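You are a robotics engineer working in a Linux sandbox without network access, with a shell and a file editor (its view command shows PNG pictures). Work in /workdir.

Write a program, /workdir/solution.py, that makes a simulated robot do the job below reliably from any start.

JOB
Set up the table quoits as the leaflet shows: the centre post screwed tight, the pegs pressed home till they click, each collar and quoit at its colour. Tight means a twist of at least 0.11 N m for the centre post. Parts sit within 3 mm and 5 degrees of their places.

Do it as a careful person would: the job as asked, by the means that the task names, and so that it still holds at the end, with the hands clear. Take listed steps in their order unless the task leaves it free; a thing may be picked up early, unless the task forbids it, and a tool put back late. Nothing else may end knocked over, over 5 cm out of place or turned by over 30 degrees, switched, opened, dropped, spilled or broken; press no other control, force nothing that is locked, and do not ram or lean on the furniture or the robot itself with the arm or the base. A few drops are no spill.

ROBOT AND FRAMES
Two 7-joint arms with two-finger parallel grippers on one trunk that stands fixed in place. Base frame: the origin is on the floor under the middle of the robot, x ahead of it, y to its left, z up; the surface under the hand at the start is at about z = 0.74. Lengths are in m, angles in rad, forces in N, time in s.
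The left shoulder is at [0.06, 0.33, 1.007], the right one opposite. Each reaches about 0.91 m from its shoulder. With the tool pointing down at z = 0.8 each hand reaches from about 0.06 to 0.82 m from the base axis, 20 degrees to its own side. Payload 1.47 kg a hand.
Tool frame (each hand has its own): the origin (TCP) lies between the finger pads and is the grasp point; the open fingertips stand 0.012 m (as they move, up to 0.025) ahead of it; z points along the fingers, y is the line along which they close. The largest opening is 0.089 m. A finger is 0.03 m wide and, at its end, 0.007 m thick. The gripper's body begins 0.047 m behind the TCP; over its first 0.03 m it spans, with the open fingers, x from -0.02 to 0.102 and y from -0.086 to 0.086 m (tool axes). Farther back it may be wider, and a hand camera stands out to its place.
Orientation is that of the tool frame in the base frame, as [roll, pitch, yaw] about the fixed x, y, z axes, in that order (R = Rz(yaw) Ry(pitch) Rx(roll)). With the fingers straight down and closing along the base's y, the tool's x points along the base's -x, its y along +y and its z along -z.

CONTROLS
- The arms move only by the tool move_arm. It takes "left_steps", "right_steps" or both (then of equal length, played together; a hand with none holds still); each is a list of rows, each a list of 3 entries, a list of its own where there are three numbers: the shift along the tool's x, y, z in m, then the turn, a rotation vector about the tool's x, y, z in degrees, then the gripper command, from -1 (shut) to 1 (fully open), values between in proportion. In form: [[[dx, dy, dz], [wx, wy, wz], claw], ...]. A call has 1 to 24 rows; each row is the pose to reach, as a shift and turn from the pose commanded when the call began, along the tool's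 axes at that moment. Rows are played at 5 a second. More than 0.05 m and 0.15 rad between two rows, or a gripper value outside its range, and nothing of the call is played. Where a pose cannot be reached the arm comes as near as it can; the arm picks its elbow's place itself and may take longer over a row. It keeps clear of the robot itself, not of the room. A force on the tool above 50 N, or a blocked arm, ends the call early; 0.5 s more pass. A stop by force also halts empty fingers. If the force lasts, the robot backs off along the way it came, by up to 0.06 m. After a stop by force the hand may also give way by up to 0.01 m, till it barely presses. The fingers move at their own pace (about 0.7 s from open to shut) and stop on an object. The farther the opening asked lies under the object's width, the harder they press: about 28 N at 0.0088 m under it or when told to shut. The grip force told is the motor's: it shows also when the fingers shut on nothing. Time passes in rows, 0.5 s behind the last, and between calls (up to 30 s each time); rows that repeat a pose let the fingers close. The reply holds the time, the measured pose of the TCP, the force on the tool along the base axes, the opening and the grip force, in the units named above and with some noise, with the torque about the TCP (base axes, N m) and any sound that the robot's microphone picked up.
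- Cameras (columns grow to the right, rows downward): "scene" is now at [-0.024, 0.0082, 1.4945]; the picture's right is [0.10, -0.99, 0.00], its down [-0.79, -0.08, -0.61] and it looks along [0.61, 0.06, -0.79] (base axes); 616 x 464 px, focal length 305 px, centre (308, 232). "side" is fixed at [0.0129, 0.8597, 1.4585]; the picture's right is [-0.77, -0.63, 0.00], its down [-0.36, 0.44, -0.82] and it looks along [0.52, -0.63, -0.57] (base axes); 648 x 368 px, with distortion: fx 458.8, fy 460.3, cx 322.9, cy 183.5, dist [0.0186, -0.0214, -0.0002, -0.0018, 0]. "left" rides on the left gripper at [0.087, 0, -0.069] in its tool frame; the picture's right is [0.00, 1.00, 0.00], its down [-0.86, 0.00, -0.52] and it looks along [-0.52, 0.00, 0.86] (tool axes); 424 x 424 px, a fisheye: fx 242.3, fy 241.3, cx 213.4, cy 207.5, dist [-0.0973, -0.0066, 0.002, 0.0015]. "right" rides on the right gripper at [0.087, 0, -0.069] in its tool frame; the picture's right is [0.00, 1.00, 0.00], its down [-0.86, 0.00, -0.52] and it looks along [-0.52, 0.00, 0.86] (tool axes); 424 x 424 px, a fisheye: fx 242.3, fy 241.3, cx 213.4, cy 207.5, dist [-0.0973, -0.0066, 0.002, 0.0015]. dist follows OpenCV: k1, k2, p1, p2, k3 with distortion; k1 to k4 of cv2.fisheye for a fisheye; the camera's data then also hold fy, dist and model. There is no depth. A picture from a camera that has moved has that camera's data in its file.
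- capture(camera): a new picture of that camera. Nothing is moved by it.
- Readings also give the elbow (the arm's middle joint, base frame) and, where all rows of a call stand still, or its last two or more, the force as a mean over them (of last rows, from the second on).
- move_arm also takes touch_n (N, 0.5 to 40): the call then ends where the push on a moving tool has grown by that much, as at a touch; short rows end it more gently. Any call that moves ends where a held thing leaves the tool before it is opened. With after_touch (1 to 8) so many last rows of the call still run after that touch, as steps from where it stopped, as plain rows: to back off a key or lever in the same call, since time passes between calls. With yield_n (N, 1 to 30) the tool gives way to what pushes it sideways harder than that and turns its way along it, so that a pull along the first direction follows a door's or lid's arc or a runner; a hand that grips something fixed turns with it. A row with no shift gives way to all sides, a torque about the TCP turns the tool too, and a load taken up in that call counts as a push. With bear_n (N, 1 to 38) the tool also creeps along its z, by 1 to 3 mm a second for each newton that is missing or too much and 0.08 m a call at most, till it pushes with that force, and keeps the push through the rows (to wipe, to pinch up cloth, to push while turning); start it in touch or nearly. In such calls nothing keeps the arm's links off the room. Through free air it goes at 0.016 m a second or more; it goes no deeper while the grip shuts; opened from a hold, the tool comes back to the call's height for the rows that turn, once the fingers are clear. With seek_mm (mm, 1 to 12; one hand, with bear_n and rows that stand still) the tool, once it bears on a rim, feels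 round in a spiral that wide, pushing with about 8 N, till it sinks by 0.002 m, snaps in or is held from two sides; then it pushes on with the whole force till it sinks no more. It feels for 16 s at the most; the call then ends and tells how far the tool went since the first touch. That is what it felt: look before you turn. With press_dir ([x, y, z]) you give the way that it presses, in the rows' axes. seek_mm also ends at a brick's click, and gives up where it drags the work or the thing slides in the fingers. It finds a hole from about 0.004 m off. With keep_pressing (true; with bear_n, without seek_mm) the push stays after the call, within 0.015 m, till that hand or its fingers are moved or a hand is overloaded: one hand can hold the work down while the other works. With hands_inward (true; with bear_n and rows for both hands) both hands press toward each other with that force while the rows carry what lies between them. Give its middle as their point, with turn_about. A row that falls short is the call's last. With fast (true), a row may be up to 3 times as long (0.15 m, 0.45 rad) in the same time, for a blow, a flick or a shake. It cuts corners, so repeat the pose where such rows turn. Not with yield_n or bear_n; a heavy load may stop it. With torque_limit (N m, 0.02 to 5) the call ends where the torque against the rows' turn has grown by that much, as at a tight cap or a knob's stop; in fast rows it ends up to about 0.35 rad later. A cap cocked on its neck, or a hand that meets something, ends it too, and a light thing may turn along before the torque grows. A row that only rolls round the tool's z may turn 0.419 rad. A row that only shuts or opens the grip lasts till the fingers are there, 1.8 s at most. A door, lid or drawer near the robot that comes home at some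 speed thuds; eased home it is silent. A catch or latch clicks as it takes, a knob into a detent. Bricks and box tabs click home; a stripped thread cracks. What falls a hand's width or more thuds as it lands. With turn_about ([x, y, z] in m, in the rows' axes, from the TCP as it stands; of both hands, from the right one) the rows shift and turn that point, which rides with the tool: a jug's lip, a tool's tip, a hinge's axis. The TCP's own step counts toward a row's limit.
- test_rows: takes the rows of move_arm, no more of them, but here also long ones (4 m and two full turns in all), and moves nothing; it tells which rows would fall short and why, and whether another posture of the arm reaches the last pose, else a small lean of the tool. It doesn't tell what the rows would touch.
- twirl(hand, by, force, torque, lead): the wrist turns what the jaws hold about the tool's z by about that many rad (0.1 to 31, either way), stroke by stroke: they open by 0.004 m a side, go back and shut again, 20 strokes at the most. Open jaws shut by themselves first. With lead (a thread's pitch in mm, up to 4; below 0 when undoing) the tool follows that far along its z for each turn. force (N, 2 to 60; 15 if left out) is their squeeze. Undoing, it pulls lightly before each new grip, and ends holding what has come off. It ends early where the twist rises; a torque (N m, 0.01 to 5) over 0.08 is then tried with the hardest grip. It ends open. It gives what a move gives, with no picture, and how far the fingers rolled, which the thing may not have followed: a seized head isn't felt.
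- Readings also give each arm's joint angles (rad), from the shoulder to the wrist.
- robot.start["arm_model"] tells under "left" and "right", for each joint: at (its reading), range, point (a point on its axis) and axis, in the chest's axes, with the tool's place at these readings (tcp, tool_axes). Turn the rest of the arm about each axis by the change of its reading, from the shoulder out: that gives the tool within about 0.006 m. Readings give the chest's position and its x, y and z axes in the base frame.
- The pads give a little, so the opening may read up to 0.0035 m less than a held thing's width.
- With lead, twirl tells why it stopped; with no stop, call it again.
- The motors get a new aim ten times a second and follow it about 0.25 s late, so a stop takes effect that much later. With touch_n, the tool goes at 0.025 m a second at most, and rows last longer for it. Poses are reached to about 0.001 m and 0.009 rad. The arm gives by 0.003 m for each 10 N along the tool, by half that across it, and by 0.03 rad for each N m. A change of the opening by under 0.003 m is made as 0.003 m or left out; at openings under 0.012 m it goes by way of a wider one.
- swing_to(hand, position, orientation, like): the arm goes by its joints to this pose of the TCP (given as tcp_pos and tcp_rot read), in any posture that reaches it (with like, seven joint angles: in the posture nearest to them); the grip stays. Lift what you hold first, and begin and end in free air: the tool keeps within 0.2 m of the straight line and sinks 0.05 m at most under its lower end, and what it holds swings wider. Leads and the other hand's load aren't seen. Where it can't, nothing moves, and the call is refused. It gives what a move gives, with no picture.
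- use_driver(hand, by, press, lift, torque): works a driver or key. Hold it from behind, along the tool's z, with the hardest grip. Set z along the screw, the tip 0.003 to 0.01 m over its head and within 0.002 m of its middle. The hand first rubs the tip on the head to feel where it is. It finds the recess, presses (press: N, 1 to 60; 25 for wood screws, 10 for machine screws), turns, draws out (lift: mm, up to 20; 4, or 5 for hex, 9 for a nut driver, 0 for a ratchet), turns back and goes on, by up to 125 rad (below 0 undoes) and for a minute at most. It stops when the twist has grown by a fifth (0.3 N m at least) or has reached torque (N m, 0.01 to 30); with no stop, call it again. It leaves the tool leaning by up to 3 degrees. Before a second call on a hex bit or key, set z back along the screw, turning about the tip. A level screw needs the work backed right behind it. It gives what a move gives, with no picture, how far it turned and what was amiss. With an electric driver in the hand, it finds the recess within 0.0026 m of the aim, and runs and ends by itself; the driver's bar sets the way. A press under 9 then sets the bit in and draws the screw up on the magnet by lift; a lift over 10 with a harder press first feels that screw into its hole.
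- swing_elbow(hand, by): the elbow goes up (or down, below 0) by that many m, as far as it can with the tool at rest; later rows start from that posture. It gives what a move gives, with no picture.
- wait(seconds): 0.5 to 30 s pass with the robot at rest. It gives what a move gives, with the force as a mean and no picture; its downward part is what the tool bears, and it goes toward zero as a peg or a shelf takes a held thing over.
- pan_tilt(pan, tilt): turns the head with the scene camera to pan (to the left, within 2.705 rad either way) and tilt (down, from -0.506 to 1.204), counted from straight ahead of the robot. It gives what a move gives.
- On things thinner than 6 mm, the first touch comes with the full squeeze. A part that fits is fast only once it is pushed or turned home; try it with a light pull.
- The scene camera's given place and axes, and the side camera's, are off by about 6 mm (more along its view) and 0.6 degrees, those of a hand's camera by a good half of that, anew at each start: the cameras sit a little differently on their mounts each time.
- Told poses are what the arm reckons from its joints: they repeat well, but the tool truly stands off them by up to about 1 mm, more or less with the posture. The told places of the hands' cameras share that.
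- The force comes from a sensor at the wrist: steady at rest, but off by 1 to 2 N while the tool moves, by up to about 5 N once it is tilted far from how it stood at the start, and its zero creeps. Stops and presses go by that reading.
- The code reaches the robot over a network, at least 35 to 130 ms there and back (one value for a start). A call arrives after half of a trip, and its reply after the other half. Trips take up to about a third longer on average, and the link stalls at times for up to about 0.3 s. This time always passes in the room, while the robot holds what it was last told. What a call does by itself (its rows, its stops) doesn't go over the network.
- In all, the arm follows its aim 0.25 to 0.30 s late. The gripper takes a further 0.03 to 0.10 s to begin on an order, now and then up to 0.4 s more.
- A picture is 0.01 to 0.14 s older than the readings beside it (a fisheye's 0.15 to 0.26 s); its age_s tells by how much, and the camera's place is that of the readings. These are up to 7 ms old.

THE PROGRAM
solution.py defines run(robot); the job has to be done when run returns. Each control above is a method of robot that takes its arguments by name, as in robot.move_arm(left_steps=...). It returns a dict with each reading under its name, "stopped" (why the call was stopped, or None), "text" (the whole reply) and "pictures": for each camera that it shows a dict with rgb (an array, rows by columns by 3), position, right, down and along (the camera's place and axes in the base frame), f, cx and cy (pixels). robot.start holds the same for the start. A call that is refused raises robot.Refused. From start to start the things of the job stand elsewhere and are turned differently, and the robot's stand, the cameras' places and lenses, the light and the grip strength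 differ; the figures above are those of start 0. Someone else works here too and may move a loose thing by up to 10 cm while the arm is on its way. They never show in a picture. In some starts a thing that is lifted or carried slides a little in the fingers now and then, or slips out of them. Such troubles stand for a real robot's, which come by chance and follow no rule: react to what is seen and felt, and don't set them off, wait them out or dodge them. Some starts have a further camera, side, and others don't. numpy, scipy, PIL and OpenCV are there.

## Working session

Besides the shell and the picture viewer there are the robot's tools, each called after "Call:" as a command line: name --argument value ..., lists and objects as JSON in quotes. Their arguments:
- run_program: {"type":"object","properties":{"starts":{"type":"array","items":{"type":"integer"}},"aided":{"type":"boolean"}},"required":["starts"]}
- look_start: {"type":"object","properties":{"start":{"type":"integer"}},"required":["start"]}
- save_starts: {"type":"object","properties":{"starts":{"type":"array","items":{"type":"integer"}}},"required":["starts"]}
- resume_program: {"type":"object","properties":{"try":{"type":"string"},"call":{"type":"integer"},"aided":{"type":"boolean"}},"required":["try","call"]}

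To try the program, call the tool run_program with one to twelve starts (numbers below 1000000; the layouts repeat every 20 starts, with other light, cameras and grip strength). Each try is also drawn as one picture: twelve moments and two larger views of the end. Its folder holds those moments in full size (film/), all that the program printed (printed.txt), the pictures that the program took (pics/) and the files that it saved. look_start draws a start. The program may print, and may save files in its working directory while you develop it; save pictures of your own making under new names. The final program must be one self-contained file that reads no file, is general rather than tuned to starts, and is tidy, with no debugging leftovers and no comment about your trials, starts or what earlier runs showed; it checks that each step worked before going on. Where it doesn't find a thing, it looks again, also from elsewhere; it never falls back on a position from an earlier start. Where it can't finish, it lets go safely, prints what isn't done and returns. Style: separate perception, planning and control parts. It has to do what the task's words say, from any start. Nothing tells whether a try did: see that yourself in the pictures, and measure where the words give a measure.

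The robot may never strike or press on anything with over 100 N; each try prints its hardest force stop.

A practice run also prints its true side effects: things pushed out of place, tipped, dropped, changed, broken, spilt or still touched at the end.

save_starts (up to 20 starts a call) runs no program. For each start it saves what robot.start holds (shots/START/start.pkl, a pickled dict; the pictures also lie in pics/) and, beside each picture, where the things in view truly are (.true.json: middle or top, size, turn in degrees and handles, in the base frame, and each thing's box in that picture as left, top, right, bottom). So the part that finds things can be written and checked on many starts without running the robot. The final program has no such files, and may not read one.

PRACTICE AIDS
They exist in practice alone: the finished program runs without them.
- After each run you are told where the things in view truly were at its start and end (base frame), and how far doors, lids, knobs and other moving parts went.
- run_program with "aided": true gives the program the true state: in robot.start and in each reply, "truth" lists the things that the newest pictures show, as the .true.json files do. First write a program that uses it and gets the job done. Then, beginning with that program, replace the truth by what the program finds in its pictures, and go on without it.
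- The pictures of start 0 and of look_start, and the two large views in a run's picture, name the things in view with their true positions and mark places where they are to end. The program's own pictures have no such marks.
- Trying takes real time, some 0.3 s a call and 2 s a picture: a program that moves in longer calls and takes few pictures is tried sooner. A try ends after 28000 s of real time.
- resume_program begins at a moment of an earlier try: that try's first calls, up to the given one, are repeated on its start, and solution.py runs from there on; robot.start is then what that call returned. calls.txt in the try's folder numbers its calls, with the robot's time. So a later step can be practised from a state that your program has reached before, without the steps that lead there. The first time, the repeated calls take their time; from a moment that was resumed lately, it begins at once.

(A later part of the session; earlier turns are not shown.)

```bash
cd /workdir; cat src/40_plan.py src/50_control.py
```

```text
# ----------------------------------------------------------------------------
# Planning: reach, clearance, grips and routes
# ----------------------------------------------------------------------------

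FINGERS_DOWN = np.diag([1.0, -1.0, -1.0, 1.0])
HEADINGS = np.radians(np.arange(0, 360, 10))
TILTS = np.radians([0, 8, 14, 20, 27, 34])
STANDING_UP_TILTS = np.radians([58, 50, 42])
UPPER_ARM, FOREARM = 0.298, 0.351
LONGEST_STRETCH = 0.644
OVERHEAD = DECK + POST.height + 0.014      # nothing of the kit stands higher than this


def hand_pose(position, heading, tilt=0.0):
    """Fingers down with the camera toward the heading, and the fingertips tilted that way too."""
    return frame(position, heading * UP) @ frame(turn=(0, -tilt, 0)) @ FINGERS_DOWN


def bearing(hand, position):
    offset = position - SHOULDER[hand]
    return np.arctan2(offset[1], offset[0])


def coordinates(pose, near):
    """A hand's pose as position, heading (the one next to near) and tilt vector."""
    tilt = turn_between(-UP, pose[:3, 2])
    return np.r_[pose[:3, 3], near + wrap(yaw_of(frame(turn=-tilt) @ pose) - near), tilt[:2]]


def from_coordinates(values):
    return frame(values[:3], (*values[4:], 0)) @ hand_pose((0, 0, 0), values[3])


def posture(hand, pose):
    """How an arm reaches a pose with its elbow up: the wrist's distance, and the twist and bend of the wrist."""
    axis = pose[:3, 2]
    flange = pose[:3, 3] - 0.247 * axis - SHOULDER[hand]
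    outward = unit(flange - axis * (flange @ axis))
    wrist = flange - 0.076 * outward
    stretch = np.linalg.norm(wrist)
    dip = np.arccos(np.clip((stretch ** 2 + FOREARM ** 2 - UPPER_ARM ** 2) / (2 * stretch * FOREARM), -1, 1)) + 0.223
    forearm = Rotation.from_rotvec(dip * unit(np.cross(UP, wrist))).apply(wrist / stretch)
    bend = np.arccos(np.clip(forearm @ axis, -1, 1)) * (1 if axis[2] < forearm[2] or axis @ unit(wrist * (1, 1, 0)) < 0.5 else -1)
    return stretch, np.arccos(np.clip(outward @ pose[:3, 0], -1, 1)), bend


def strain(hand, pose):
    """How awkward a pose is for an arm; infinite where it is out of reach or the wrist might flip over."""
    stretch, twist, bend = posture(hand, pose)
    if stretch > LONGEST_STRETCH or twist > 2.6 or bend < 0.35 or pose[0, 3] < 0.25:
        return np.inf
    return 1.5 * ramp(stretch, 0.61, LONGEST_STRETCH) ** 2 + 0.05 * twist ** 2 + ramp(twist, 2.0, 2.6) + ramp(bend, 0.65, 0.35)


def clearance(pose, opening, spheres):
    """The least gap between the hand and the spheres, up to 0.05 m."""
    local = (spheres[:, :3] - pose[:3, 3]) @ pose[:3, :3]
    gap = 0.05
    for low, high in hand_boxes(opening):
        outside = np.maximum(np.maximum(low - local, local - high), 0)
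        gap = min(gap, (np.sqrt((outside ** 2).sum(1)) - spheres[:, 3]).min(initial=gap))
    return gap


def around(spheres, position, radius):
    return spheres[np.linalg.norm(spheres[:, :2] - position[:2], axis=1) < radius]


def underside(shape, pose):
    return pose[2, 3] - (shape.width if is_on_side(pose) else shape.height) / 2


def neighbours(scene, part, pose):
    """The spheres round a part at some pose, without those of what it rests on."""
    spheres = around(scene.spheres(part), pose[:3, 3], 0.3)
    return spheres[spheres[:, 2] > underside(part.shape, pose)]


def crowding(gap, wanted):
    return np.inf if gap < 0.0012 else 3 * ramp(gap, wanted, 0) ** 2


def floor_gap(scene, pose, width, opening):
    """How far the fingertips stay above the table or tray while they close."""
    tips = np.vstack([grid((-0.016, 0, 0.016), np.outer((-1, 1), (gap / 2, gap / 2 + 0.008)).ravel(), [fingertip(gap)])
                      for gap in (width, opening)])
    points = apply(pose, tips)
    return (points[:, 2] - scene.floor(points)).min()


def hand_on(shape, heading, tilt, setback=0.0):
    """The hand's pose in the frame of a part that it grips."""
    turned = hand_pose((0, 0, 0), heading, tilt)
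    if isinstance(shape, Stick):
        return frame((0, 0, shape.height / 2 - 0.021)) @ turned @ frame((0, 0, -0.006))
    # A low part is taken as far down as the lowest corner of the pads allows.
    depth = min(shape.height / 2 - 0.001, 0.009)
    behind = min(0.015, max(depth * np.tan(np.pi / 4 - tilt), 0.0012 / np.tan(tilt + 1e-6))) + setback
    corner = (-behind * np.cos(heading), -behind * np.sin(heading), -depth)
    return frame(corner) @ turned @ frame((0.015, 0, -fingertip(shape.width)))


def holds(part, tilt):
    """The hand's possible poses in the frame of a part, each with a cost."""
    shape = part.shape
    if is_on_side(part.pose):
        toward_top = inverse(ON_SIDE) @ frame((-max(shape.height / 2 - 0.019, 0), 0, 0))
        return [(toward_top @ hand_on(Fallen(shape), heading, tilt), 0.0) for heading in (0, np.pi)]
    if isinstance(shape, Bar):
        return [(hand_on(shape, heading, tilt, setback), 20 * setback) for heading in (0, np.pi) for setback in (0.041, 0.05, 0.06)]
    return [(hand_on(shape, heading, tilt), 0.0) for heading in HEADINGS]


class Grasp:
    def __init__(self, hand, on_part, opening, cost):
        self.hand, self.on_part, self.opening, self.cost = hand, on_part, opening, cost


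def grasps(scene, part, hand, tilt, skew=0.0):
    """The ways of a hand to take a part at that tilt, the best first.

    With skew the pads lean against the part's sides: good enough to fetch it nearer.
    """
    shape = part.shape
    spheres = neighbours(scene, part, part.pose)
    grip_point = frame((0, 0, fingertip(shape.width) - 0.008))
    found = []
    for on_part, cost in holds(part, tilt):
        pose = part.pose @ on_part @ grip_point @ frame(turn=(skew, 0, 0)) @ inverse(grip_point)
        cost += max(strain(hand, pose), strain(hand, shifted(pose, 0.05 * UP))) + 8 * abs(skew)
        cost += sum(2.0 for failed in part.missed if np.allclose(failed[:3], pose[:3], atol=0.3) and distance(failed, pose) < 0.015)
        if not np.isfinite(cost):
            continue
        for play in (0.012, 0.007):
            opening = shape.width + play
            rise = max(0.0, 0.0008 - floor_gap(scene, pose, shape.width, opening))
            raised = shifted(pose, rise * UP)
            gap = min(clearance(shifted(raised, up * UP), opening, spheres) for up in (0, 0.03))
            total = cost + crowding(gap, 0.012) + 4 * rise / 0.003 + 60 * (0.012 - play)
            if np.isfinite(total) and rise < part.pose[2, 3] - underside(shape, part.pose) - 0.002:
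                found.append(Grasp(hand, inverse(part.pose) @ raised, opening, total))
    return sorted(found, key=lambda grasp: grasp.cost)


class Placing:
    """How a held part goes to its target: turned by spin about its axis, and let go drop above it."""

    def __init__(self, spin, drop, cost):
        self.spin, self.drop, self.cost = spin, drop, cost


def placing(scene, part, hand, on_part, target):
    """The best way to bring a part that is held so to a target pose; None if there is none."""
    shape, opening = part.shape, part.shape.width + 0.01
    spheres = neighbours(scene, part, target)
    threaded = isinstance(shape, (Collar, Quoit)) and distance(target, scene.target(part)) < 0.005
    best = None
    for spin in [0.0] if isinstance(shape, Bar) else HEADINGS:
        pose = target @ frame(turn=spin * UP) @ on_part
        tilt = np.pi - lean_of(pose)
        cost = max(strain(hand, pose), strain(hand, shifted(pose, (0.1 if threaded else 0.04) * UP))) + 3 * tilt
        if tilt > 1.0 or not np.isfinite(cost) or (best and cost > best.cost):
            continue
        # Where a tall stick meets the palm before the ring is down, the ring slides the rest.
        for drop in np.arange(0, 0.027, 0.002) if threaded else (0.0, 0.002, 0.004):
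            low = shifted(pose, drop * UP)
            gap = clearance(low, opening, spheres)
            if gap > 0.0025 and lowest_point(low, shape.width, NO_SPHERES) > underside(shape, target) - 0.001:
                gap = min(gap, clearance(shifted(low, 0.03 * UP), opening, spheres))
                total = cost + crowding(gap, 0.008) + crowding(clearance(low, opening, scene.leaflet), 0.035)
                total += drop * (200 if isinstance(shape, Quoit) else 60)
                if np.isfinite(total) and (best is None or total < best.cost):
                    best = Placing(spin, drop, total)
                if gap > 0.004:
                    break
    return best


def transfer(scene, part, target, hands=HANDS, skews=(0.0,)):
    """The best grasp from which a part can be brought to a target pose; None if there is none.

    A fallen part is taken with the fingers slanting toward its foot, and stood up by slanting them the other way.
    """
    tilts = STANDING_UP_TILTS if is_on_side(part.pose) and not is_on_side(target) else TILTS
    best, least = None, np.inf
    for tilt, hand, skew in itertools.product(tilts, hands, skews):
        if tilts is TILTS and 3 * tilt > least:
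            break
        few = isinstance(part.shape, Bar) or is_on_side(part.pose)
        for grasp in grasps(scene, part, hand, tilt, skew)[:12 if few else 1]:
            way = placing(scene, part, hand, grasp.on_part, target) if grasp.cost < least else None
            if way and grasp.cost + way.cost < least:
                best, least = grasp, grasp.cost + way.cost
    return best


def fingertip_pose(scene, part, point):
    """The hand, and its pose, that best presses down on a point of a part with the shut fingertips."""
    spheres = around(scene.spheres(part), point, 0.3)
    options = []
    for hand, heading, tilt in itertools.product(HANDS, HEADINGS, TILTS):
        pose = hand_pose(point, heading, tilt) @ frame((0.004, 0, -fingertip(0.0)))
        cost = strain(hand, shifted(pose, 0.025 * UP)) + 3 * tilt
        if np.isfinite(cost):
            options.append((cost + crowding(clearance(pose, 0.0, spheres), 0.02), hand, pose))
    return min(options, key=lambda option: option[0])[1:]


def resting_places(scene, part):
    """Poses on the bare table, near the robot's middle, where a part can be put down and taken again."""
    fallen, long = is_on_side(part.pose), isinstance(part.shape, Bar)
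    if long:
        footprint = grid(np.arange(-0.14, 0.141, 0.01), (-0.03, 0, 0.03), [0])
    else:
        footprint = np.vstack([circle(radius, count=12) for radius in (0.015, 0.03, 0.045)])
    height = TABLE + (part.shape.width if fallen else part.shape.height) / 2
    spheres = scene.spheres(part)
    places = []
    for x, y, yaw in itertools.product(np.arange(0.4, 0.8, 0.02), np.arange(-0.3, 0.7, 0.02),
                                       np.radians([-90, -45, 0, 45, 90]) if long or fallen else [0.0]):
        pose = frame((x, y, height), yaw * UP)
        points = apply(pose, footprint)
        if scene.is_bare(points):
            gap = np.linalg.norm(points[::3, None, :2] - around(spheres, pose[:3, 3], 0.25)[:, :2], axis=2).min(initial=0.04)
            if gap > 0.012:
                places.append((np.hypot(x - 0.5, y - scene.cross.pose[1, 3] / 2) - 3 * gap, pose))
    kept = []
    for _, pose in sorted(places, key=lambda entry: entry[0]):
        if all(distance(pose, other) > 0.05 or abs(yaw_of(pose) - yaw_of(other)) > 0.1 for other in kept):
            kept.append(pose)
    return [pose @ ON_SIDE if fallen else pose for pose in kept[:40]]


def within_reach(hand, pose):
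    """The pose, drawn back toward the shoulder as far as the arm needs."""
    for _ in range(40):
        if posture(hand, pose)[0] < LONGEST_STRETCH - 0.002:
            break
        pose = shifted(pose, 0.005 * unit((SHOULDER[hand] - pose[:3, 3]) * (1, 1, 0)))
    return pose


def viewpoint(scene, hand, point, height, heading, tilt):
    """A free pose with the camera at that height, looking at a point; None if there is none."""
    turned = hand_pose((0, 0, 0), heading, tilt)
    along = turned[:3, :3] @ CAMERA_ALONG
    pose = within_reach(hand, shifted(turned, point + along * (height - point[2]) / along[2] - turned[:3, :3] @ CAMERA_AT))
    free = np.isfinite(strain(hand, pose)) and clearance(pose, FULL_OPENING, scene.spheres()) > 0.015
    return pose if free else None


def lowest_point(pose, opening, load):
    tips = apply(pose, grid((-0.015, 0.015), (-opening / 2, opening / 2), [fingertip(opening)]))
    held = carried(pose, load)
    return min(tips[:, 2].min(), (held[:, 2] - held[:, 3]).min(initial=np.inf))


def route(hand, start, goal, opening, spheres, load=NO_SPHERES):
    """Waypoints, as coordinates, that lead up, across and down to the goal; load is in the tool frame."""
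    goal = coordinates(goal, bearing(hand, goal[:3, 3]))

    def is_free(a, b):
        count = int(max(np.linalg.norm((b - a)[:3]) / 0.015, abs(b - a)[3:].max() / 0.12)) + 2
        for values in np.linspace(a, b, count):
            pose = from_coordinates(values)
            near = around(spheres, values, 0.25)
            held = carried(pose, load[::1 + len(load) // 40])
            gaps = np.linalg.norm(held[:, None, :3] - near[:, :3], axis=2) - held[:, 3:] - near[:, 3]
            if min(clearance(pose, opening, near), gaps.min(initial=1)) < 0.01:
                return False
        return True

    def raised(end, rise, back):
        pose = from_coordinates(end)
        rise += max(0.0, OVERHEAD - lowest_point(pose, opening, load))
        return np.r_[within_reach(hand, shifted(pose, (-back, 0, rise)))[:3, 3], end[3:]]

    for rise, back in ((0, 0), (0.02, 0), (0.04, 0), (0.02, 0.05), (0.06, 0.1), (0.12, 0.2)):
        middle = [raised(start, rise, 0), raised(start, rise, back), raised(goal, rise, back), raised(goal, rise, 0)]
        if all(is_free(a, b) for a, b in zip(middle, middle[1:])):
            return middle + [goal]
    raise Setback("there is no free way for the %s hand" % hand)

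# ----------------------------------------------------------------------------
# Control: one arm with its hand and camera
# ----------------------------------------------------------------------------

class Link:
    """The robot, its latest readings, and how many clicks it has heard."""

    def __init__(self, robot):
        self.robot = robot
        self.readings = robot.start
        self.clicks = 0

    def call(self, control, **arguments):
        try:
            reply = getattr(self.robot, control)(**arguments)
        except self.robot.Refused as refusal:
            raise Setback("%s was refused: %s" % (control, refusal))
        if "left_tcp_pos" in reply:
            self.readings = reply
        for line in reply["text"].splitlines():
            self.clicks += line.startswith("heard") and ("snap" in line or "click" in line)
        return reply


class Arm:
    def __init__(self, link, hand):
        self.link, self.hand = link, hand
        self.camera = Camera()
        self.aim = self.pose           # the commanded pose, which the robot does not tell
        self.asked = self.opening
        self.part = None
        self.on_part = None            # the hand's pose in the frame of the held part

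    def reading(self, name):
        return np.array(self.link.readings["%s_%s" % (self.hand, name)])

    @property
    def pose(self):
        pose = frame(self.reading("tcp_pos"))
        pose[:3, :3] = Rotation.from_euler("xyz", self.reading("tcp_rot")).as_matrix()
        return pose

    @property
    def opening(self):
        return float(self.reading("gripper_width"))

    @property
    def force(self):
        return self.reading("force")

    @property
    def coordinates(self):
        wrist = self.reading("joint angles")[6] * (1 if self.hand == "left" else -1)
        return coordinates(self.aim, bearing(self.hand, self.aim[:3, 3]) + wrist)

    @property
    def wound_up(self):
        """Whether the shoulder has turned round behind the upper arm, where its range soon ends."""
        return abs(self.reading("joint angles")[2]) > np.pi / 2

    @property
    def held_pose(self):
        return self.pose @ inverse(self.on_part)

    @property
    def load(self):
        """The spheres of the held part in the tool frame."""
        return carried(inverse(self.on_part), self.part.shape.spheres) if self.part else NO_SPHERES

    def _play(self, rows, **options):
        """Play rows of (shift, turn) in the tool's axes; gives why the call stopped, or None."""
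        claw = float(np.clip(2 * self.asked / FULL_OPENING - 1, -1, 1))
        steps = [[[float(v) for v in shift], [float(v) for v in np.degrees(turn)], claw] for shift, turn in rows]
        stopped = self.link.call("move_arm", **{self.hand + "_steps": steps}, **options)["stopped"]
        self.aim = self.pose if stopped else self.aim @ frame(*rows[-1])
        if self.part is not None:
            self.part.pose = self.held_pose
            if self.opening < self.part.shape.width - 0.008:
                lost, _ = self.part, self.forget_part()
                lost.pose = None
                raise Setback("the %s left the fingers" % lost.name)
        return stopped

    def _rows(self, poses):
        steps = [inverse(self.aim) @ pose for pose in poses]
        return [(step[:3, 3], Rotation.from_matrix(step[:3, :3]).as_rotvec()) for step in steps]

    def forget_part(self):
        if self.part is not None:
            self.part.held, self.part.views = False, []
        self.part = self.on_part = None

    def _sweep(self, waypoints):
        stride = 0.025 if self.part else 0.04
        poses, here = [], self.coordinates
        for there in waypoints:
            span = max(np.linalg.norm((there - here)[:3]) / stride, np.linalg.norm((there - here)[3:]) / 0.125)
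            if span > 0.02 or there is waypoints[-1]:
                # The first and the last row of a stretch are half as long as the others.
                count = max(int(np.ceil(span)), 1)
                poses += [from_coordinates(here + min((row + 0.5) / count, 1) * (there - here)) for row in range(count + 1)]
                here = there
        poses += poses[-1:] * 2
        for first in range(0, len(poses), 24):
            stopped = self._play(self._rows(poses[first:first + 24]))
            if stopped:
                raise Setback("the %s arm was stopped: %s" % (self.hand, stopped))

    def follow(self, waypoints):
        """Go through free air by waypoints given as coordinates, and come to rest."""
        for remaining in (waypoints, waypoints[-1:]):
            self._sweep(remaining)
            off = inverse(self.aim) @ self.pose
            shift, turn = off[:3, 3], Rotation.from_matrix(off[:3, :3]).as_rotvec()
            if np.linalg.norm(shift) < 0.003 and np.linalg.norm(turn) < 0.03:
                self.aim = self.aim @ frame(0.25 * shift, 0.25 * turn)
                return
            self.aim = self.pose
        if np.linalg.norm(shift) > 0.015 or np.linalg.norm(turn) > 0.1:
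            raise Setback("the %s arm fell short by %.3f m" % (self.hand, np.linalg.norm(shift)))

    def move(self, pose):
        self.follow([coordinates(pose, self.coordinates[3])])

    def trim(self, pose):
        """Come as near to a pose close by as the joints' steps allow."""
        for _ in range(3):
            error = pose[:3, 3] - self.pose[:3, 3]
            turn = Rotation.from_matrix(pose[:3, :3] @ self.pose[:3, :3].T).magnitude()
            if np.linalg.norm(error[:2]) < 0.0005 and abs(error[2]) < 0.002 and turn < 0.012:
                return
            self.move(pose)

    def feel(self, pose, force):
        """Go slowly to a pose; True where something was touched on the way."""
        here, there = self.coordinates, coordinates(pose, self.coordinates[3])
        count = int(np.clip(max(np.linalg.norm((there - here)[:3]) / 0.004, abs(there - here)[3:].max() / 0.05), 1, 21)) + 1
        poses = [from_coordinates(values) for values in np.linspace(here, there, count + 1)[1:]]
        return self._play(self._rows(poses + poses[-1:] * 2), touch_n=force) is not None

    def step(self, shift=(0, 0, 0), roll=0.0):
        """A small step of the commanded pose, also under load; the forces are read at rest after it."""
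        self._play([(self.aim[:3, :3].T @ shift, (0, 0, roll))] * 3)

    def _downward(self):
        return [float(v) for v in self.aim[:3, :3].T @ -UP]

    def seek(self, radius_mm, force):
        """Bear down and feel round for a hole."""
        self._play([((0, 0, 0), (0, 0, 0))] * 5, bear_n=force, seek_mm=radius_mm, press_dir=self._downward())
        self.aim = self.pose

    def roll(self, angle, **options):
        """Turn the tool about its own axis; True where the twist ended the turn."""
        count = int(np.ceil(abs(angle) / (0.2 if "torque_limit" in options else 0.4)))
        return self._play([((0, 0, 0), (0, 0, angle * i / count)) for i in range(1, count + 1)], **options) is not None

    def unwind(self, joints):
        """Bring the arm back near these joint angles, with the hand ending where it is."""
        if abs(self.reading("joint angles") - joints).max() > 0.45:
            self.link.call("swing_to", hand=self.hand, like=list(joints), position=self.reading("tcp_pos").tolist(),
                           orientation=self.reading("tcp_rot").tolist())
            self.aim = self.pose

    def set_opening(self, opening):
        self.asked = min(opening, FULL_OPENING)
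        self._play([((0, 0, 0), (0, 0, 0))])

    def lean_in(self, depth):
        """Aim deeper under load. The arm then gives outward, which a step toward the shoulder makes up for."""
        inward = unit((SHOULDER[self.hand] - self.pose[:3, 3]) * (1, 1, 0))
        self.step(depth * (0.3 * inward - UP) + np.clip(0.0003 * self.force * (1, 1, 0), -0.002, 0.002))

    def bear(self, force):
        """Push straight down with about that force."""
        for _ in range(12):
            missing = force - self.force[2]
            if abs(missing) < 2:
                break
            self.lean_in(np.clip(0.0007 * missing, -0.008, 0.006))

    def ease(self):
        """Take a push back."""
        for _ in range(8):
            if self.force[2] < 2:
                break
            self.lean_in(-min(0.0007 * self.force[2], 0.008))
        self.aim = self.pose

    def grip(self, part):
        """Shut the fingers on a part, which they centre and square up between them."""
        self.set_opening(0.0)
        if not -0.005 < self.opening - part.shape.width < 0.003:
            raise Setback("the fingers shut to %.4f m on the %s" % (self.opening, part.name))
        held = inverse(self.pose) @ part.pose
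        axis = unit(held[:3, 2] * (1, 0, 1))
        across = np.array([0.0, np.sign(held[1, 1]) if isinstance(part.shape, Bar) else 1.0, 0.0])
        held[:3] = np.column_stack([np.cross(across, axis), across, axis, held[:3, 3] * (1, 0, 1)])
        self.part, self.on_part, part.held = part, inverse(held), True
        part.pose = self.held_pose

    def release(self, opening):
        self.forget_part()
        self.set_opening(opening)

    def look(self):
        picture = self.link.call("capture", camera=self.hand)["pictures"][self.hand]
        return View(picture, self.camera, self.pose, self.opening)
```

```bash
cd /workdir; cat src/55_skills.py src/60_job.py; cat debug.py
```

```text
# ----------------------------------------------------------------------------
# Control: looking round, fetching and carrying
# ----------------------------------------------------------------------------

# Where the cameras look, as (x, y, heading, tilt). The slanting views show the sticks clear of their rack.
DOWN, SLANT = CAMERA_TILT, CAMERA_TILT + 0.26
SURVEY = {"right": [(0.56, -0.38, 1.0, DOWN), (0.56, -0.1, -0.7, DOWN)],
          "left": [(0.6, 0.57, -0.7, DOWN), (0.52, 0.45, -0.9, SLANT), (0.62, 0.37, -1.0, DOWN),
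                   (0.52, 0.3, 1.0, SLANT), (0.56, 0.13, 0.7, DOWN)]}
WIDER_SURVEY = {"right": [(0.48, -0.52, 0.7, DOWN), (0.7, -0.45, 0.7, DOWN), (0.68, -0.2, -0.7, DOWN),
                          (0.5, -0.25, -0.9, SLANT), (0.5, 0.0, -0.6, SLANT)],
                "left": [(0.48, 0.7, -0.6, DOWN), (0.72, 0.66, -0.4, DOWN), (0.76, 0.45, -0.5, DOWN),
                         (0.66, 0.22, 0.7, DOWN), (0.45, 0.35, 1.1, DOWN)]}
PARKED_JOINTS = (-0.59, -0.4, 0.0, 2.3, 0.0, 1.23, -0.59)


class Handler:
    """Both arms at the table, and what they know of it."""

    def __init__(self, robot):
        self.link = Link(robot)
        self.arms = {hand: Arm(self.link, hand) for hand in HANDS}
        self.scene = Scene()

    def _go(self, arm, pose):
        arm.follow(route(arm.hand, arm.coordinates, pose, arm.opening, self.scene.spheres(arm.part), arm.load))

    def park(self, arm):
        pose = hand_pose((0.36, 1.6 * SHOULDER[arm.hand][1], 1.0), 0.0)
        if distance(arm.pose, pose) > 0.02:
            self._go(arm, pose)
            arm.unwind(PARKED_JOINTS)

    def travel(self, arm, pose):
        """Take a hand over everything to a pose, with the other one out of the way."""
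        for other in self.arms.values():
            if other is not arm:
                self.park(other)
        if arm.wound_up:
            self.park(arm)
        self._go(arm, pose)

    def rise(self, arm, height):
        arm.move(within_reach(arm.hand, shifted(arm.pose, height * UP)))

    def holder(self, part):
        return next((arm for arm in self.arms.values() if arm.part is part), None)

    def look_at(self, arm, point, height, heading, tilt):
        """A view of a point; None where the hand cannot go."""
        pose = viewpoint(self.scene, arm.hand, np.asarray(point), height, heading, tilt)
        if pose is None:
            return None
        if arm.part is None:
            arm.asked = FULL_OPENING
        self.travel(arm, pose)
        return arm.look()

    def overview(self, spots):
        views = [self.look_at(self.arms[hand], (x, y, TABLE), 1.04, heading, tilt)
                 for hand in spots for x, y, heading, tilt in spots[hand]]
        return [view for view in views if view]

    def calibrate(self, arm):
        """Learn how a hand's camera sits from views of the lower bar all round."""
        for _ in range(3):
            middle = self.scene.cross.pose[:3, 3]
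            ways = ((0.96, 1.6, 0.0), (0.96, 0.8, CAMERA_TILT), (0.95, 0.0, 0.0), (0.96, -1.6, 0.0), (0.99, -2.4, 0.0))
            views = [self.look_at(arm, middle, height, bearing(arm.hand, middle) + heading, tilt) for height, heading, tilt in ways]
            views = [view for view in views if view]
            if len(views) >= 3:
                mount, pose, match = calibrate(views, self.scene.cross.shape, self.scene.cross.pose)
                if match > 0.6:
                    arm.camera.mount = mount
                    self.scene.move_cross(pose)
                    return
            self.look_for_cross(arm)
        raise Setback("the %s camera's views of the lower bar do not agree" % arm.hand)

    def get_bearings(self):
        """Find the leaflet, the trays and the lower bar, calibrate the cameras, and find the parts."""
        for arm in self.arms.values():
            self.park(arm)
        views = self.overview(SURVEY)
        if not self.scene.find_cross(Plan(views)):
            views += self.overview(WIDER_SURVEY)
            if not self.scene.find_cross(Plan(views)):
                raise Setback("the lower bar is not in sight")
        self.scene.read_surroundings(Plan(views))
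        for arm in self.arms.values():
            self.calibrate(arm)
        plan = Plan(views)
        self.scene.read_surroundings(plan)
        self.scene.find_parts(plan)

    def survey(self, part):
        """Find the cross and the parts anew; look from more places if the one that is wanted is missing."""
        scene, views = self.scene, []
        if not scene.post.seated:
            scene.book(scene.upper, False)
        for spots in (SURVEY, WIDER_SURVEY):
            views += self.overview(spots)
            plan = Plan(views)
            found = scene.find_cross(plan)
            if found:
                scene.read_surroundings(plan)
                scene.review(views, slack=0.0015)
                scene.find_parts(plan)
                if part.pose is not None:
                    return
        if not found:
            raise Setback("the cross is not in sight")

    def look_for_cross(self, arm):
        """Find the cross anew with one hand; False if it is not in sight."""
        views = []
        for x, y, heading in ((0.62, 0.05, 0.0), (0.55, -0.05, -0.6), (0.55, 0.15, 0.6)):
            views += self.overview({arm.hand: [(x, y, bearing(arm.hand, np.array([x, y, 0])) + heading, 0.3)]})
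            if views and self.scene.find_cross(Plan(views)):
                return True
        return False

    def inspect(self):
        """Look at the cross from all round; True if every part is at its seat."""
        middle, views = self.scene.cross.pose[:3, 3], []
        for hand, arm in self.arms.items():
            views += [self.look_at(arm, middle, 1.0, bearing(hand, middle) + heading, 0.15) for heading in (-1.3, 1.3)]
        views = [view for view in views if view]
        if len(views) < 2 or not self.scene.track_cross(views):
            raise Setback("the cross is not where it was")
        self.scene.review(views)
        return not self.scene.loose()

    def _track(self, arm, part):
        if not self.scene.track(part, arm.look()):
            raise Setback("the %s is not where it was" % part.name)

    def fetch(self, part, choose):
        """Pick a part up by the grasp that choose(hands) gives, and lift it; gives the arm."""
        def hover(height):
            return within_reach(arm.hand, shifted(part.pose @ grasp.on_part, height * UP))

        grasp = choose(HANDS)
        arm = self.arms[grasp.hand]
        arm.asked = FULL_OPENING
        high = OVERHEAD - lowest_point(part.pose @ grasp.on_part, grasp.opening, NO_SPHERES)
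        self.travel(arm, hover(max(high, 0.07)))
        self._track(arm, part)
        grasp = choose([arm.hand])
        if grasp is None:
            raise Setback("the %s hand cannot take the %s" % (arm.hand, part.name))
        arm.set_opening(grasp.opening)
        self.travel(arm, hover(0.03))
        self._track(arm, part)
        goal = part.pose @ grasp.on_part
        arm.move(hover(0.022))
        part.missed.append(goal)
        if arm.feel(goal, 4):
            if arm.pose[2, 3] > goal[2, 3] + 0.003:
                raise Setback("the fingers touched something above the %s" % part.name)
            arm.step(0.001 * UP)
        arm.grip(part)
        arm.move(shifted(arm.pose, 0.02 * UP))
        part.missed.pop()
        self.check_grip(arm, arm.look())
        return arm

    def check_grip(self, arm, view):
        """Follow a held part that has slid between the pads."""
        shape, held = arm.part.shape, arm.held_pose
        steady = Fit(shape, held, [view], (0.001, 0.0002, 0.001, 0.003, 0.01, 0.003), reach=4)
        slid = Fit(shape, held, [view], (0.004, 0.0002, 0.004, 0.003, 0.08, 0.003), reach=12)
        self.note_grip(arm, steady, slid)
        if slid.match > steady.match + 0.15:
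            arm.on_part = inverse(slid.pose) @ arm.pose

    def note_grip(self, arm, steady, slid):
        pass

    def hover(self, arm, heights):
        """Bring the held part down to each height above its seat, looking at it and at the cross every time.

        Gives the hand's pose for letting go.
        """
        part, scene = arm.part, self.scene
        way = placing(scene, part, arm.hand, arm.on_part, scene.target(part))
        if way is None:
            raise Setback("the %s hand cannot bring the %s to its place" % (arm.hand, part.name))

        def goal(height):
            return shifted(scene.target(part) @ frame(turn=way.spin * UP) @ arm.on_part, height * UP)

        for height in heights:
            if height == heights[0]:
                self.travel(arm, within_reach(arm.hand, goal(height)))
            else:
                arm.move(goal(height + way.drop))
            view = arm.look()
            self.check_grip(arm, view)
            if not scene.track_cross([view]):
                raise Setback("the cross is not where it was")
            arm.trim(goal(height + way.drop * (height != heights[0])))
        return goal(way.drop)

    def let_go(self, arm):
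        """Open the fingers and take them up clear of everything."""
        arm.release(arm.opening + 0.012)
        self.withdraw(arm)

    def withdraw(self, arm):
        height = OVERHEAD - lowest_point(arm.pose, arm.opening, arm.load)
        if height > 0:
            self.rise(arm, height)

    def put_down(self, arm, place):
        """Lay the held part on the table at a pose."""
        part = arm.part
        way = placing(self.scene, part, arm.hand, arm.on_part, place)
        if way is None:
            raise Setback("the %s hand cannot put the %s down" % (arm.hand, part.name))
        goal = place @ frame(turn=way.spin * UP) @ arm.on_part
        self.travel(arm, shifted(goal, 0.03 * UP))
        arm.feel(shifted(goal, -0.008 * UP), 4)
        self.let_go(arm)
        part.pose = place

    def put_aside(self, arm):
        """Lay the held part on any free piece of the table."""
        for place in resting_places(self.scene, arm.part):
            if placing(self.scene, arm.part, arm.hand, arm.on_part, place):
                return self.put_down(arm, place)
        raise Setback("there is no room to put the %s down" % arm.part.name)


# ----------------------------------------------------------------------------
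# The job
# ----------------------------------------------------------------------------

ATTEMPTS = 7
STROKE = 4.6                       # how far the wrist turns the post at a time


class Job(Handler):
    def height_over_seat(self, arm):
        return arm.held_pose[2, 3] - self.scene.target(arm.part)[2, 3]

    def overhead(self, part):
        """How high over its seat a part clears everything."""
        return OVERHEAD - underside(part.shape, self.scene.target(part))

    def relay(self, part):
        """Put a part down where a hand can take it on to its seat."""
        scene = self.scene
        lying_at = part.pose
        for skews in ((0.0,), np.radians([-8, 8, -14, 14])):
            for place in resting_places(scene, part):
                def choose(hands):
                    return transfer(scene, part, place, hands, skews)

                part.pose = place
                onward = transfer(scene, part, scene.target(part))
                part.pose = lying_at
                if onward and choose(HANDS):
                    return self.put_down(self.fetch(part, choose), place)
        raise Setback("no hand can take the %s" % part.name)

    def take(self, part):
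        """The arm that holds a part so that it can bring it to its seat."""
        def choose(hands):
            return transfer(self.scene, part, self.scene.target(part), hands)

        for arm in self.arms.values():
            if arm.part is part:
                return arm
            if arm.part is not None:
                self.put_aside(arm)
        if part.pose is None:
            raise Setback("the %s is not in sight" % part.name)
        if choose(HANDS) is None:
            self.relay(part)
        return self.fetch(part, choose)

    def lower(self, arm, goal, entered):
        """Lower the held part until it is at most so high above its seat; feel round where it meets a rim."""
        arm.feel(shifted(goal, -0.001 * UP), 4)
        for radius_mm in (4, 8):
            if self.height_over_seat(arm) > entered:
                arm.seek(radius_mm, 8)
        if self.height_over_seat(arm) > entered:
            raise Setback("the %s did not go in" % arm.part.name)

    def leave(self, arm):
        """Let go of a part at its seat, and look whether it has stayed there."""
        part = arm.part
        part.placings += 1
        arm.ease()
        arm.release(arm.opening + 0.012)
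        self.scene.book(part, True)
        self.withdraw(arm)
        view = arm.look()
        if not self.scene.track_cross([view]):
            raise Setback("the cross is not where it was")
        self.scene.check_seat(part, [view])
        if part.pose is None:
            raise Setback("the %s does not seem to be at its place" % part.name)

    def lay_upper_bar(self, part):
        arm = self.take(part)
        self.lower(arm, self.hover(arm, (0.08, 0.031)), 0.003)
        self.leave(arm)

    def stand_post(self, part):
        arm = self.take(part)
        self.lower(arm, self.hover(arm, (0.07, 0.022)), 0.008)
        self.leave(arm)

    def run_down(self, arm):
        """Turn the post with the fingers, bearing down on it so that the cross stays put; True once it gets stiff."""
        arm.set_opening(0.0)
        if abs(arm.opening - POST.width) > 0.005:
            raise Setback("the fingers did not meet the centre post")
        arm.bear(10)
        stiff = arm.roll(STROKE, torque_limit=0.08)
        arm.ease()
        arm.set_opening(0.034)
        return stiff

    def tighten(self, arm, start, push):
        """Turn the post under the palm, which bears more twist than the fingers; gives the twist that it stands."""
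        if not arm.feel(shifted(start, -0.04 * UP), 3):
            raise Setback("the palm did not meet the centre post")
        arm.bear(push)
        arm.roll(STROKE - 0.5, torque_limit=1.7 * TIGHT)
        arm.bear(push)
        twists = [0.0, 0.0]
        while len(twists) < 9 and min(twists[-2:]) < 2 * TIGHT:
            arm.step(roll=0.05)
            twists.append(arm.reading("torque")[2])
        arm.ease()
        return np.median(twists[-3:])

    def screw_post(self, post):
        arm = min(self.arms.values(), key=lambda arm: strain(arm.hand, post.pose @ hand_on(POST, 0.0, 0.0)))
        heading = bearing(arm.hand, post.pose[:3, 3]) + STROKE / 2
        on_post = hand_on(POST, heading, 0.0)
        arm.asked = 0.04
        self.travel(arm, shifted(on_post, post.pose[:3, 3] + 0.05 * UP))
        if not self.scene.track_cross([arm.look()]):
            raise Setback("the cross is not where it was")
        start = shifted(on_post, post.pose[:3, 3])

        def return_stroke():
            if arm.pose[2, 3] < start[2, 3] - 0.01:
                self.rise(arm, 0.008)
            arm.roll(arm.coordinates[3] - heading)
            arm.move(start)

        arm.move(shifted(start, 0.03 * UP))
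        if arm.feel(start, 4):
            raise Setback("the fingers touched something above the centre post")
        for _ in range(5):
            stiff = self.run_down(arm)
            return_stroke()
            if stiff:
                break
        for push in (28, 28, 32, 36, 36, 36, 36, 36):
            post.fast = self.tighten(arm, start, push) > 1.6 * TIGHT
            if post.fast:
                return self.withdraw(arm)
            return_stroke()
        raise Setback("the centre post does not get tight")

    def press(self, arm, deepest):
        """Push straight down until there is a click; True if there was one."""
        clicks = self.link.clicks
        for _ in range(24):
            if self.link.clicks > clicks or arm.force[2] > 42 or arm.pose[2, 3] < deepest:
                break
            arm.lean_in(0.003)
        arm.ease()
        return self.link.clicks > clicks

    def insert_peg(self, peg):
        arm = self.take(peg)
        goal = self.hover(arm, (self.overhead(peg), TENON + 0.008))
        self.lower(arm, goal, TENON - 0.0015)
        peg.fast = self.press(arm, goal[2, 3] - 0.004)
        self.leave(arm)

    def press_home(self, peg):
        """Press on the top of a peg with the shut fingertips."""
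        hand, goal = fingertip_pose(self.scene, peg, apply(peg.pose, (0, 0, PEG.height / 2)))
        arm = self.arms[hand]
        arm.asked = 0.0
        self.travel(arm, shifted(goal, 0.025 * UP))
        if not arm.feel(shifted(goal, -0.003 * UP), 3):
            raise Setback("the fingertips did not meet the %s" % peg.name)
        peg.fast = self.press(arm, goal[2, 3] - 0.004) or arm.pose[2, 3] < goal[2, 3] + 0.002
        self.withdraw(arm)
        if not peg.fast:
            raise Setback("the %s does not go home" % peg.name)

    def thread_ring(self, ring):
        arm = self.take(ring)
        goal = self.hover(arm, (self.overhead(ring),))
        if isinstance(ring.shape, Quoit):
            arm.move(shifted(goal, 0.02 * UP))
            arm.trim(shifted(goal, 0.02 * UP))
        self.lower(arm, goal, 0.04)
        self.leave(arm)

    def to_do(self):
        """What is left of the leaflet's steps, in their order, as (words, action, part)."""
        scene = self.scene
        steps = [(scene.upper.seated, "lay the %s", self.lay_upper_bar, scene.upper),
                 (scene.post.seated, "stand the %s on the cross", self.stand_post, scene.post),
                 (scene.post.fast, "screw the %s tight", self.screw_post, scene.post)]
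        for peg in scene.pegs:
            steps += [(peg.seated, "put in the %s", self.insert_peg, peg), (peg.fast, "press home the %s", self.press_home, peg)]
        steps += [(ring.seated, "put on the %s", self.thread_ring, ring) for ring in scene.collars + scene.quoits]
        return [(words % part.name, action, part) for done, words, action, part in steps if not done]

    def recover(self, part):
        """After a setback: take the hands up and see how things stand."""
        for arm in self.arms.values():
            arm.ease()
            if arm.part is None and arm.asked == 0:
                arm.set_opening(arm.opening + 0.012)
            self.withdraw(arm)
            self.park(arm)
        if not (part.held and self.look_for_cross(self.holder(part))):
            self.survey(part)

    def next_step(self):
        return (self.to_do() or [("inspect the set", None, self.scene.cross)])[0]

    def work(self):
        """Do the steps; after a setback, look round and take up the first one that is not done."""
        attempts, troubled = collections.Counter(), False
        while True:
            words, action, part = self.next_step()
            attempts[words] += 1
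            if attempts[words] > ATTEMPTS:
                raise Setback("%d attempts to %s have failed" % (ATTEMPTS, words))
            try:
                if troubled:
                    self.recover(part)
                    troubled = False
                    words, action, part = self.next_step()
                if action:
                    action(part)
                elif self.inspect():
                    return
            except Setback as setback:
                print("Setback while trying to %s: %s." % (words, setback))
                troubled = True

    def finish(self):
        """Lay down whatever is still held, and take the hands away."""
        for arm in sorted(self.arms.values(), key=lambda arm: arm.part is None):
            for _ in range(3):
                try:
                    arm.ease()
                    self.withdraw(arm)
                    if arm.part is not None:
                        self.put_aside(arm)
                    self.park(arm)
                    break
                except Setback as setback:
                    print("Setback while taking the %s hand away: %s." % (arm.hand, setback))


def run(robot):
    job = Job(robot)
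    try:
        job.get_bearings()
        job.work()
    except Setback as setback:
        print("Stopped: %s." % setback)
    job.finish()
    left = [words for words, _, _ in job.to_do()]
    print("Not done: %s." % "; ".join(left) if left else "The table quoits are set up.")


# ---- dev wrapper (not in the final file) ----
import pickle as _pickle, time as _time, traceback as _tb
np.set_printoptions(precision=4, suppress=True, linewidth=220)
_LOG = []; _TR = []; _STATE = {}
def _ps(T): return 'None' if T is None else '%s y%.1f l%.1f' % (T[:3, 3], np.degrees(yaw_of(T)), np.degrees(lean_of(T)))
def tr(*a):
    _TR.append('%d t%.0f ' % (len(_LOG), _STATE.get('t', 0)) + ' '.join(str(x) for x in a))
    if _STATE.get('echo'): print(_TR[-1])
def _true(name, pose):
    T = _STATE.get('truth') or []
    key = {'lower bar': 'lower cross', 'upper bar': 'upper cross'}.get(name, 'peg' if name.startswith('peg') else name)
    c = [t for t in T if key in t['name']]
    if not c or pose is None: return ''
    t = min(c, key=lambda t: np.linalg.norm(np.array(t['centre']) - pose[:3, 3]))
    e = (pose[:3, 3] - t['centre']) * 1000 + (0, 0, 7 * (name == 'lower bar'))
    if np.linalg.norm(e) > 30: return '| -'
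    return '| err %s y%s T%s' % (np.round(e, 1), t['yaw'], t['tilt'])
def _slide(r):
    T = r['truth']['things'] if isinstance(r['truth'], dict) else r['truth']
    for h, arm in _STATE['job'].arms.items():
        if arm.part is None: _STATE.pop('in' + h, None); continue
        P = frame(r[h + '_tcp_pos']); P[:3, :3] = Rotation.from_euler('xyz', r[h + '_tcp_rot']).as_matrix()
        key = {'upper bar': 'upper cross'}.get(arm.part.name, 'peg' if arm.part.shape is PEG else arm.part.name)
        c = [t for t in T if key in t['name'] and np.linalg.norm(np.array(t['centre']) - (P @ inverse(arm.on_part))[:3, 3]) < 0.025]
        if not c: continue
        t = min(c, key=lambda t: np.linalg.norm(np.array(t['centre']) - P[:3, 3]))
        e = (apply(inverse(P), t['centre']) - inverse(arm.on_part)[:3, 3]) * 1000
        now = np.r_[e, t['tilt'] - np.degrees(lean_of(P @ inverse(arm.on_part)))]
        if 'in' + h not in _STATE or abs(now - _STATE['in' + h]).max() > 1.6:
            tr('  INHAND' if 'in' + h not in _STATE else '  SLIDE', arm.part.name, np.round(now, 1), 'F', r[h + '_force']); _STATE['in' + h] = now
class _Rec:
    def __init__(s, robot): s._r = robot; s.start = robot.start; s.Refused = robot.Refused
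    def __getattr__(s, name):
        def f(**k):
            try: r = getattr(s._r, name)(**k)
            except s.Refused as e:
                _LOG.append((name, k, str(e))); raise
            q = dict(r); q['pictures'] = {c: {a: b for a, b in p.items() if a != 'rgb'} for c, p in r.get('pictures', {}).items()}
            _LOG.append((name, k, q))
            if 't' in r: _STATE['t'] = r['t']
            if name == 'capture' and 'truth' in r:
                new = r['truth']['things'] if isinstance(r['truth'], dict) else r['truth']
                _STATE['truth'] = new + [t for t in _STATE.get('truth', []) if not any(u['name'] == t['name'] and (t['name'] != 'peg' or np.linalg.norm(np.subtract(u['centre'], t['centre'])) < 0.01) for u in new)][:24]
            ex = [l[:110] for l in r['text'].split('\n') if not l.startswith(('t:', 'left_', 'right_', 'chest', 'head', 'left joints', 'right joints', 'taken'))]
            if name == 'move_arm' and 'truth' in r and 'job' in _STATE: _slide(r)
            if name == 'swing_to': tr('     . swing', k['hand'], r[k['hand'] + '_joint angles'], ex or '')
            if name == 'wait': tr('     . wait', r['left_force'], r['left_torque'], r['right_force'], ex or '')
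            if name == 'move_arm':
                h = 'left' if 'left_steps' in k else 'right'
                opts = {a: b for a, b in k.items() if not a.endswith('steps') and a != 'press_dir'}
                F = np.array(r[h + '_force'])
                if ex or opts or np.linalg.norm(F) > 2.5 or len(k[h + '_steps']) in (1, 3):
                    tr('     .', h[0], opts or '', r[h + '_tcp_pos'], 'F', r[h + '_force'], 'Tz', r[h + '_torque'][2], 'w', r[h + '_gripper_width'], ex or '')
            return r
        return f
def _wrap(owner, name, after=None, before=None):
    f = getattr(owner, name) if owner else globals()[name]
    def g(*a, **k):
        if before: before(*a, **k)
        t = _time.process_time(); r = f(*a, **k)
        _STATE['dt'] = _time.process_time() - t
        if after: after(r, *a, **k)
        return r
    setattr(owner, name, g) if owner else globals().__setitem__(name, g)
_Fit0 = Fit.__init__
def _fit(self, *a, **k):
    _Fit0(self, *a, **k); _STATE['fit'] = self
Fit.__init__ = _fit
def _m(): f = _STATE['fit']; return 'm%.2f/%d' % (f.match, f.expected)
_wrap(Scene, 'track_cross', lambda r, s, *a, **k: tr('  cross', r, _ps(s.cross.pose), _m(), _true('lower bar', s.cross.pose)))
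_wrap(Scene, 'track', lambda r, s, p, v: tr('  track', p.name, r, _ps(p.pose), _m(), len(p.views), _true(p.name, p.pose)))
_wrap(Scene, 'find_parts', lambda r, s, plan: [tr('  found', p.name, _ps(p.pose), _true(p.name, p.pose)) for p in s.loose()] + [tr('  dt %.1f' % _STATE['dt'])])
_wrap(Scene, 'read_surroundings', lambda r, s, plan: tr('  leaflet', s.leaflet[:, :3].min(0, initial=9), s.leaflet[:, :3].max(0, initial=-9), 'trays %.3f' % (s.trays.sum() * Plan.cell ** 2)))
_wrap(Scene, 'check_seat', lambda r, s, p, v, *a: (_STATE['was'] or p.seated) and tr('  seated', p.name, p.seated, len(v), np.round((_STATE['fit'].pose - s.target(p))[:3, 3] * 1000, 1), 'l%.1f' % np.degrees(lean_of(_STATE['fit'].pose)), _m(), _true(p.name, _STATE['fit'].pose)), lambda s, p, *a: _STATE.update(was=p.seated))
_wrap(None, 'calibrate', lambda r, v, *a: tr('  calib', len(v), np.round(r[0][:3, 3] * 1000, 1), np.round(Rotation.from_matrix(r[0][:3, :3]).as_rotvec() * 1000, 1), _ps(r[1]), '%.2f' % r[2], _true('lower bar', r[1])))
_wrap(None, 'transfer', lambda g, s, p, *a, **k: tr('  transfer', p.name, g and (g.hand, np.round(coordinates(p.pose @ g.on_part, 0), 3), round(g.opening, 3), round(g.cost, 2)), 'dt %.1f' % _STATE['dt']))
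def _d(arm, f):
    d = inverse(arm.pose) @ f.pose @ arm.on_part
    c = (inverse(arm.pose) @ f.pose)[:3, 3] - inverse(arm.on_part)[:3, 3]
    return '%s r%.1f m%.2f/%d' % (np.round(c * 1000, 1), np.degrees(Rotation.from_matrix(d[:3, :3]).as_rotvec()[1]), f.match, f.expected)
_wrap(Handler, 'note_grip', None, lambda s, arm, a, b: tr('  held', arm.part.name, _d(arm, a), '|', _d(arm, b), 'true', np.round(_STATE.get('in' + arm.hand, []), 1), 'at', np.round(arm.coordinates, 2)))
for _n in ('fetch', 'put_down', 'survey', 'relay', 'screw_post', 'press', 'tighten', 'press_home', 'inspect', 'look_for_cross'):
    _wrap(Job, _n, None, (lambda n: lambda s, *a, **k: tr(n.upper(), *[x.name for x in a if isinstance(x, Part)]))(_n))
_S0 = Setback.__init__
def _sb(self, *a): _S0(self, *a); tr('SETBACK', *a)
Setback.__init__ = _sb
_J0 = Job.__init__
def _j(self, r): _J0(self, r); _STATE['job'] = self
Job.__init__ = _j
ATTEMPTS = 4
DROPS = []
_go0 = Handler._go
def _go_drop(self, arm, pose):
    if arm.part is not None and any(k in arm.part.name for k in DROPS) and not hasattr(arm.part, 'dropped') and distance(arm.pose, pose) > 0.12:
        arm.part.dropped = True
        rng = np.random.default_rng(int(abs(arm.pose[0, 3]) * 1e4))
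        way = route(arm.hand, arm.coordinates, pose, arm.opening, self.scene.spheres(arm.part), arm.load)
        arm.follow(way[:2])
        count = int(max(np.linalg.norm((way[2] - way[1])[:3]) / 0.025, np.linalg.norm((way[2] - way[1])[3:]) / 0.125)) + 1
        n = int(rng.integers(0, min(count, 18)))
        poses = [from_coordinates(way[1] + (way[2] - way[1]) * (i + 1) / count) for i in range(min(n + 4, count))]
        rows = arm._rows(poses)
        steps = [[[float(v) for v in a], [float(v) for v in np.degrees(b)], -1.0 if i < n else float((arm.opening + 0.006) * 2 / FULL_OPENING - 1)] for i, (a, b) in enumerate(rows)]
        self.link.call('move_arm', **{arm.hand + '_steps': steps}); arm.aim = arm.pose
        lost = arm.part; arm.forget_part(); lost.pose = None; arm.set_opening(0.0)
        tr('DROPPED', lost.name, poses[min(n + 1, len(poses) - 1)][:3, 3])
        raise Setback('test drop of the ' + lost.name)
    _go0(self, arm, pose)
Handler._go = _go_drop
_run = run
def run(robot):
    try: _run(_Rec(robot))
    except Exception: print(_tb.format_exc()[-500:])
    finally:
        print('calls', len(_LOG), 't', _STATE.get('t'), 'cpu %.0f' % _time.process_time())
        open('trace.txt', 'w').write('\n'.join(_TR) + '\n')
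        _pickle.dump(({k: v for k, v in robot.start.items() if k != 'pictures'}, _LOG), open('log.pkl', 'wb'))
```

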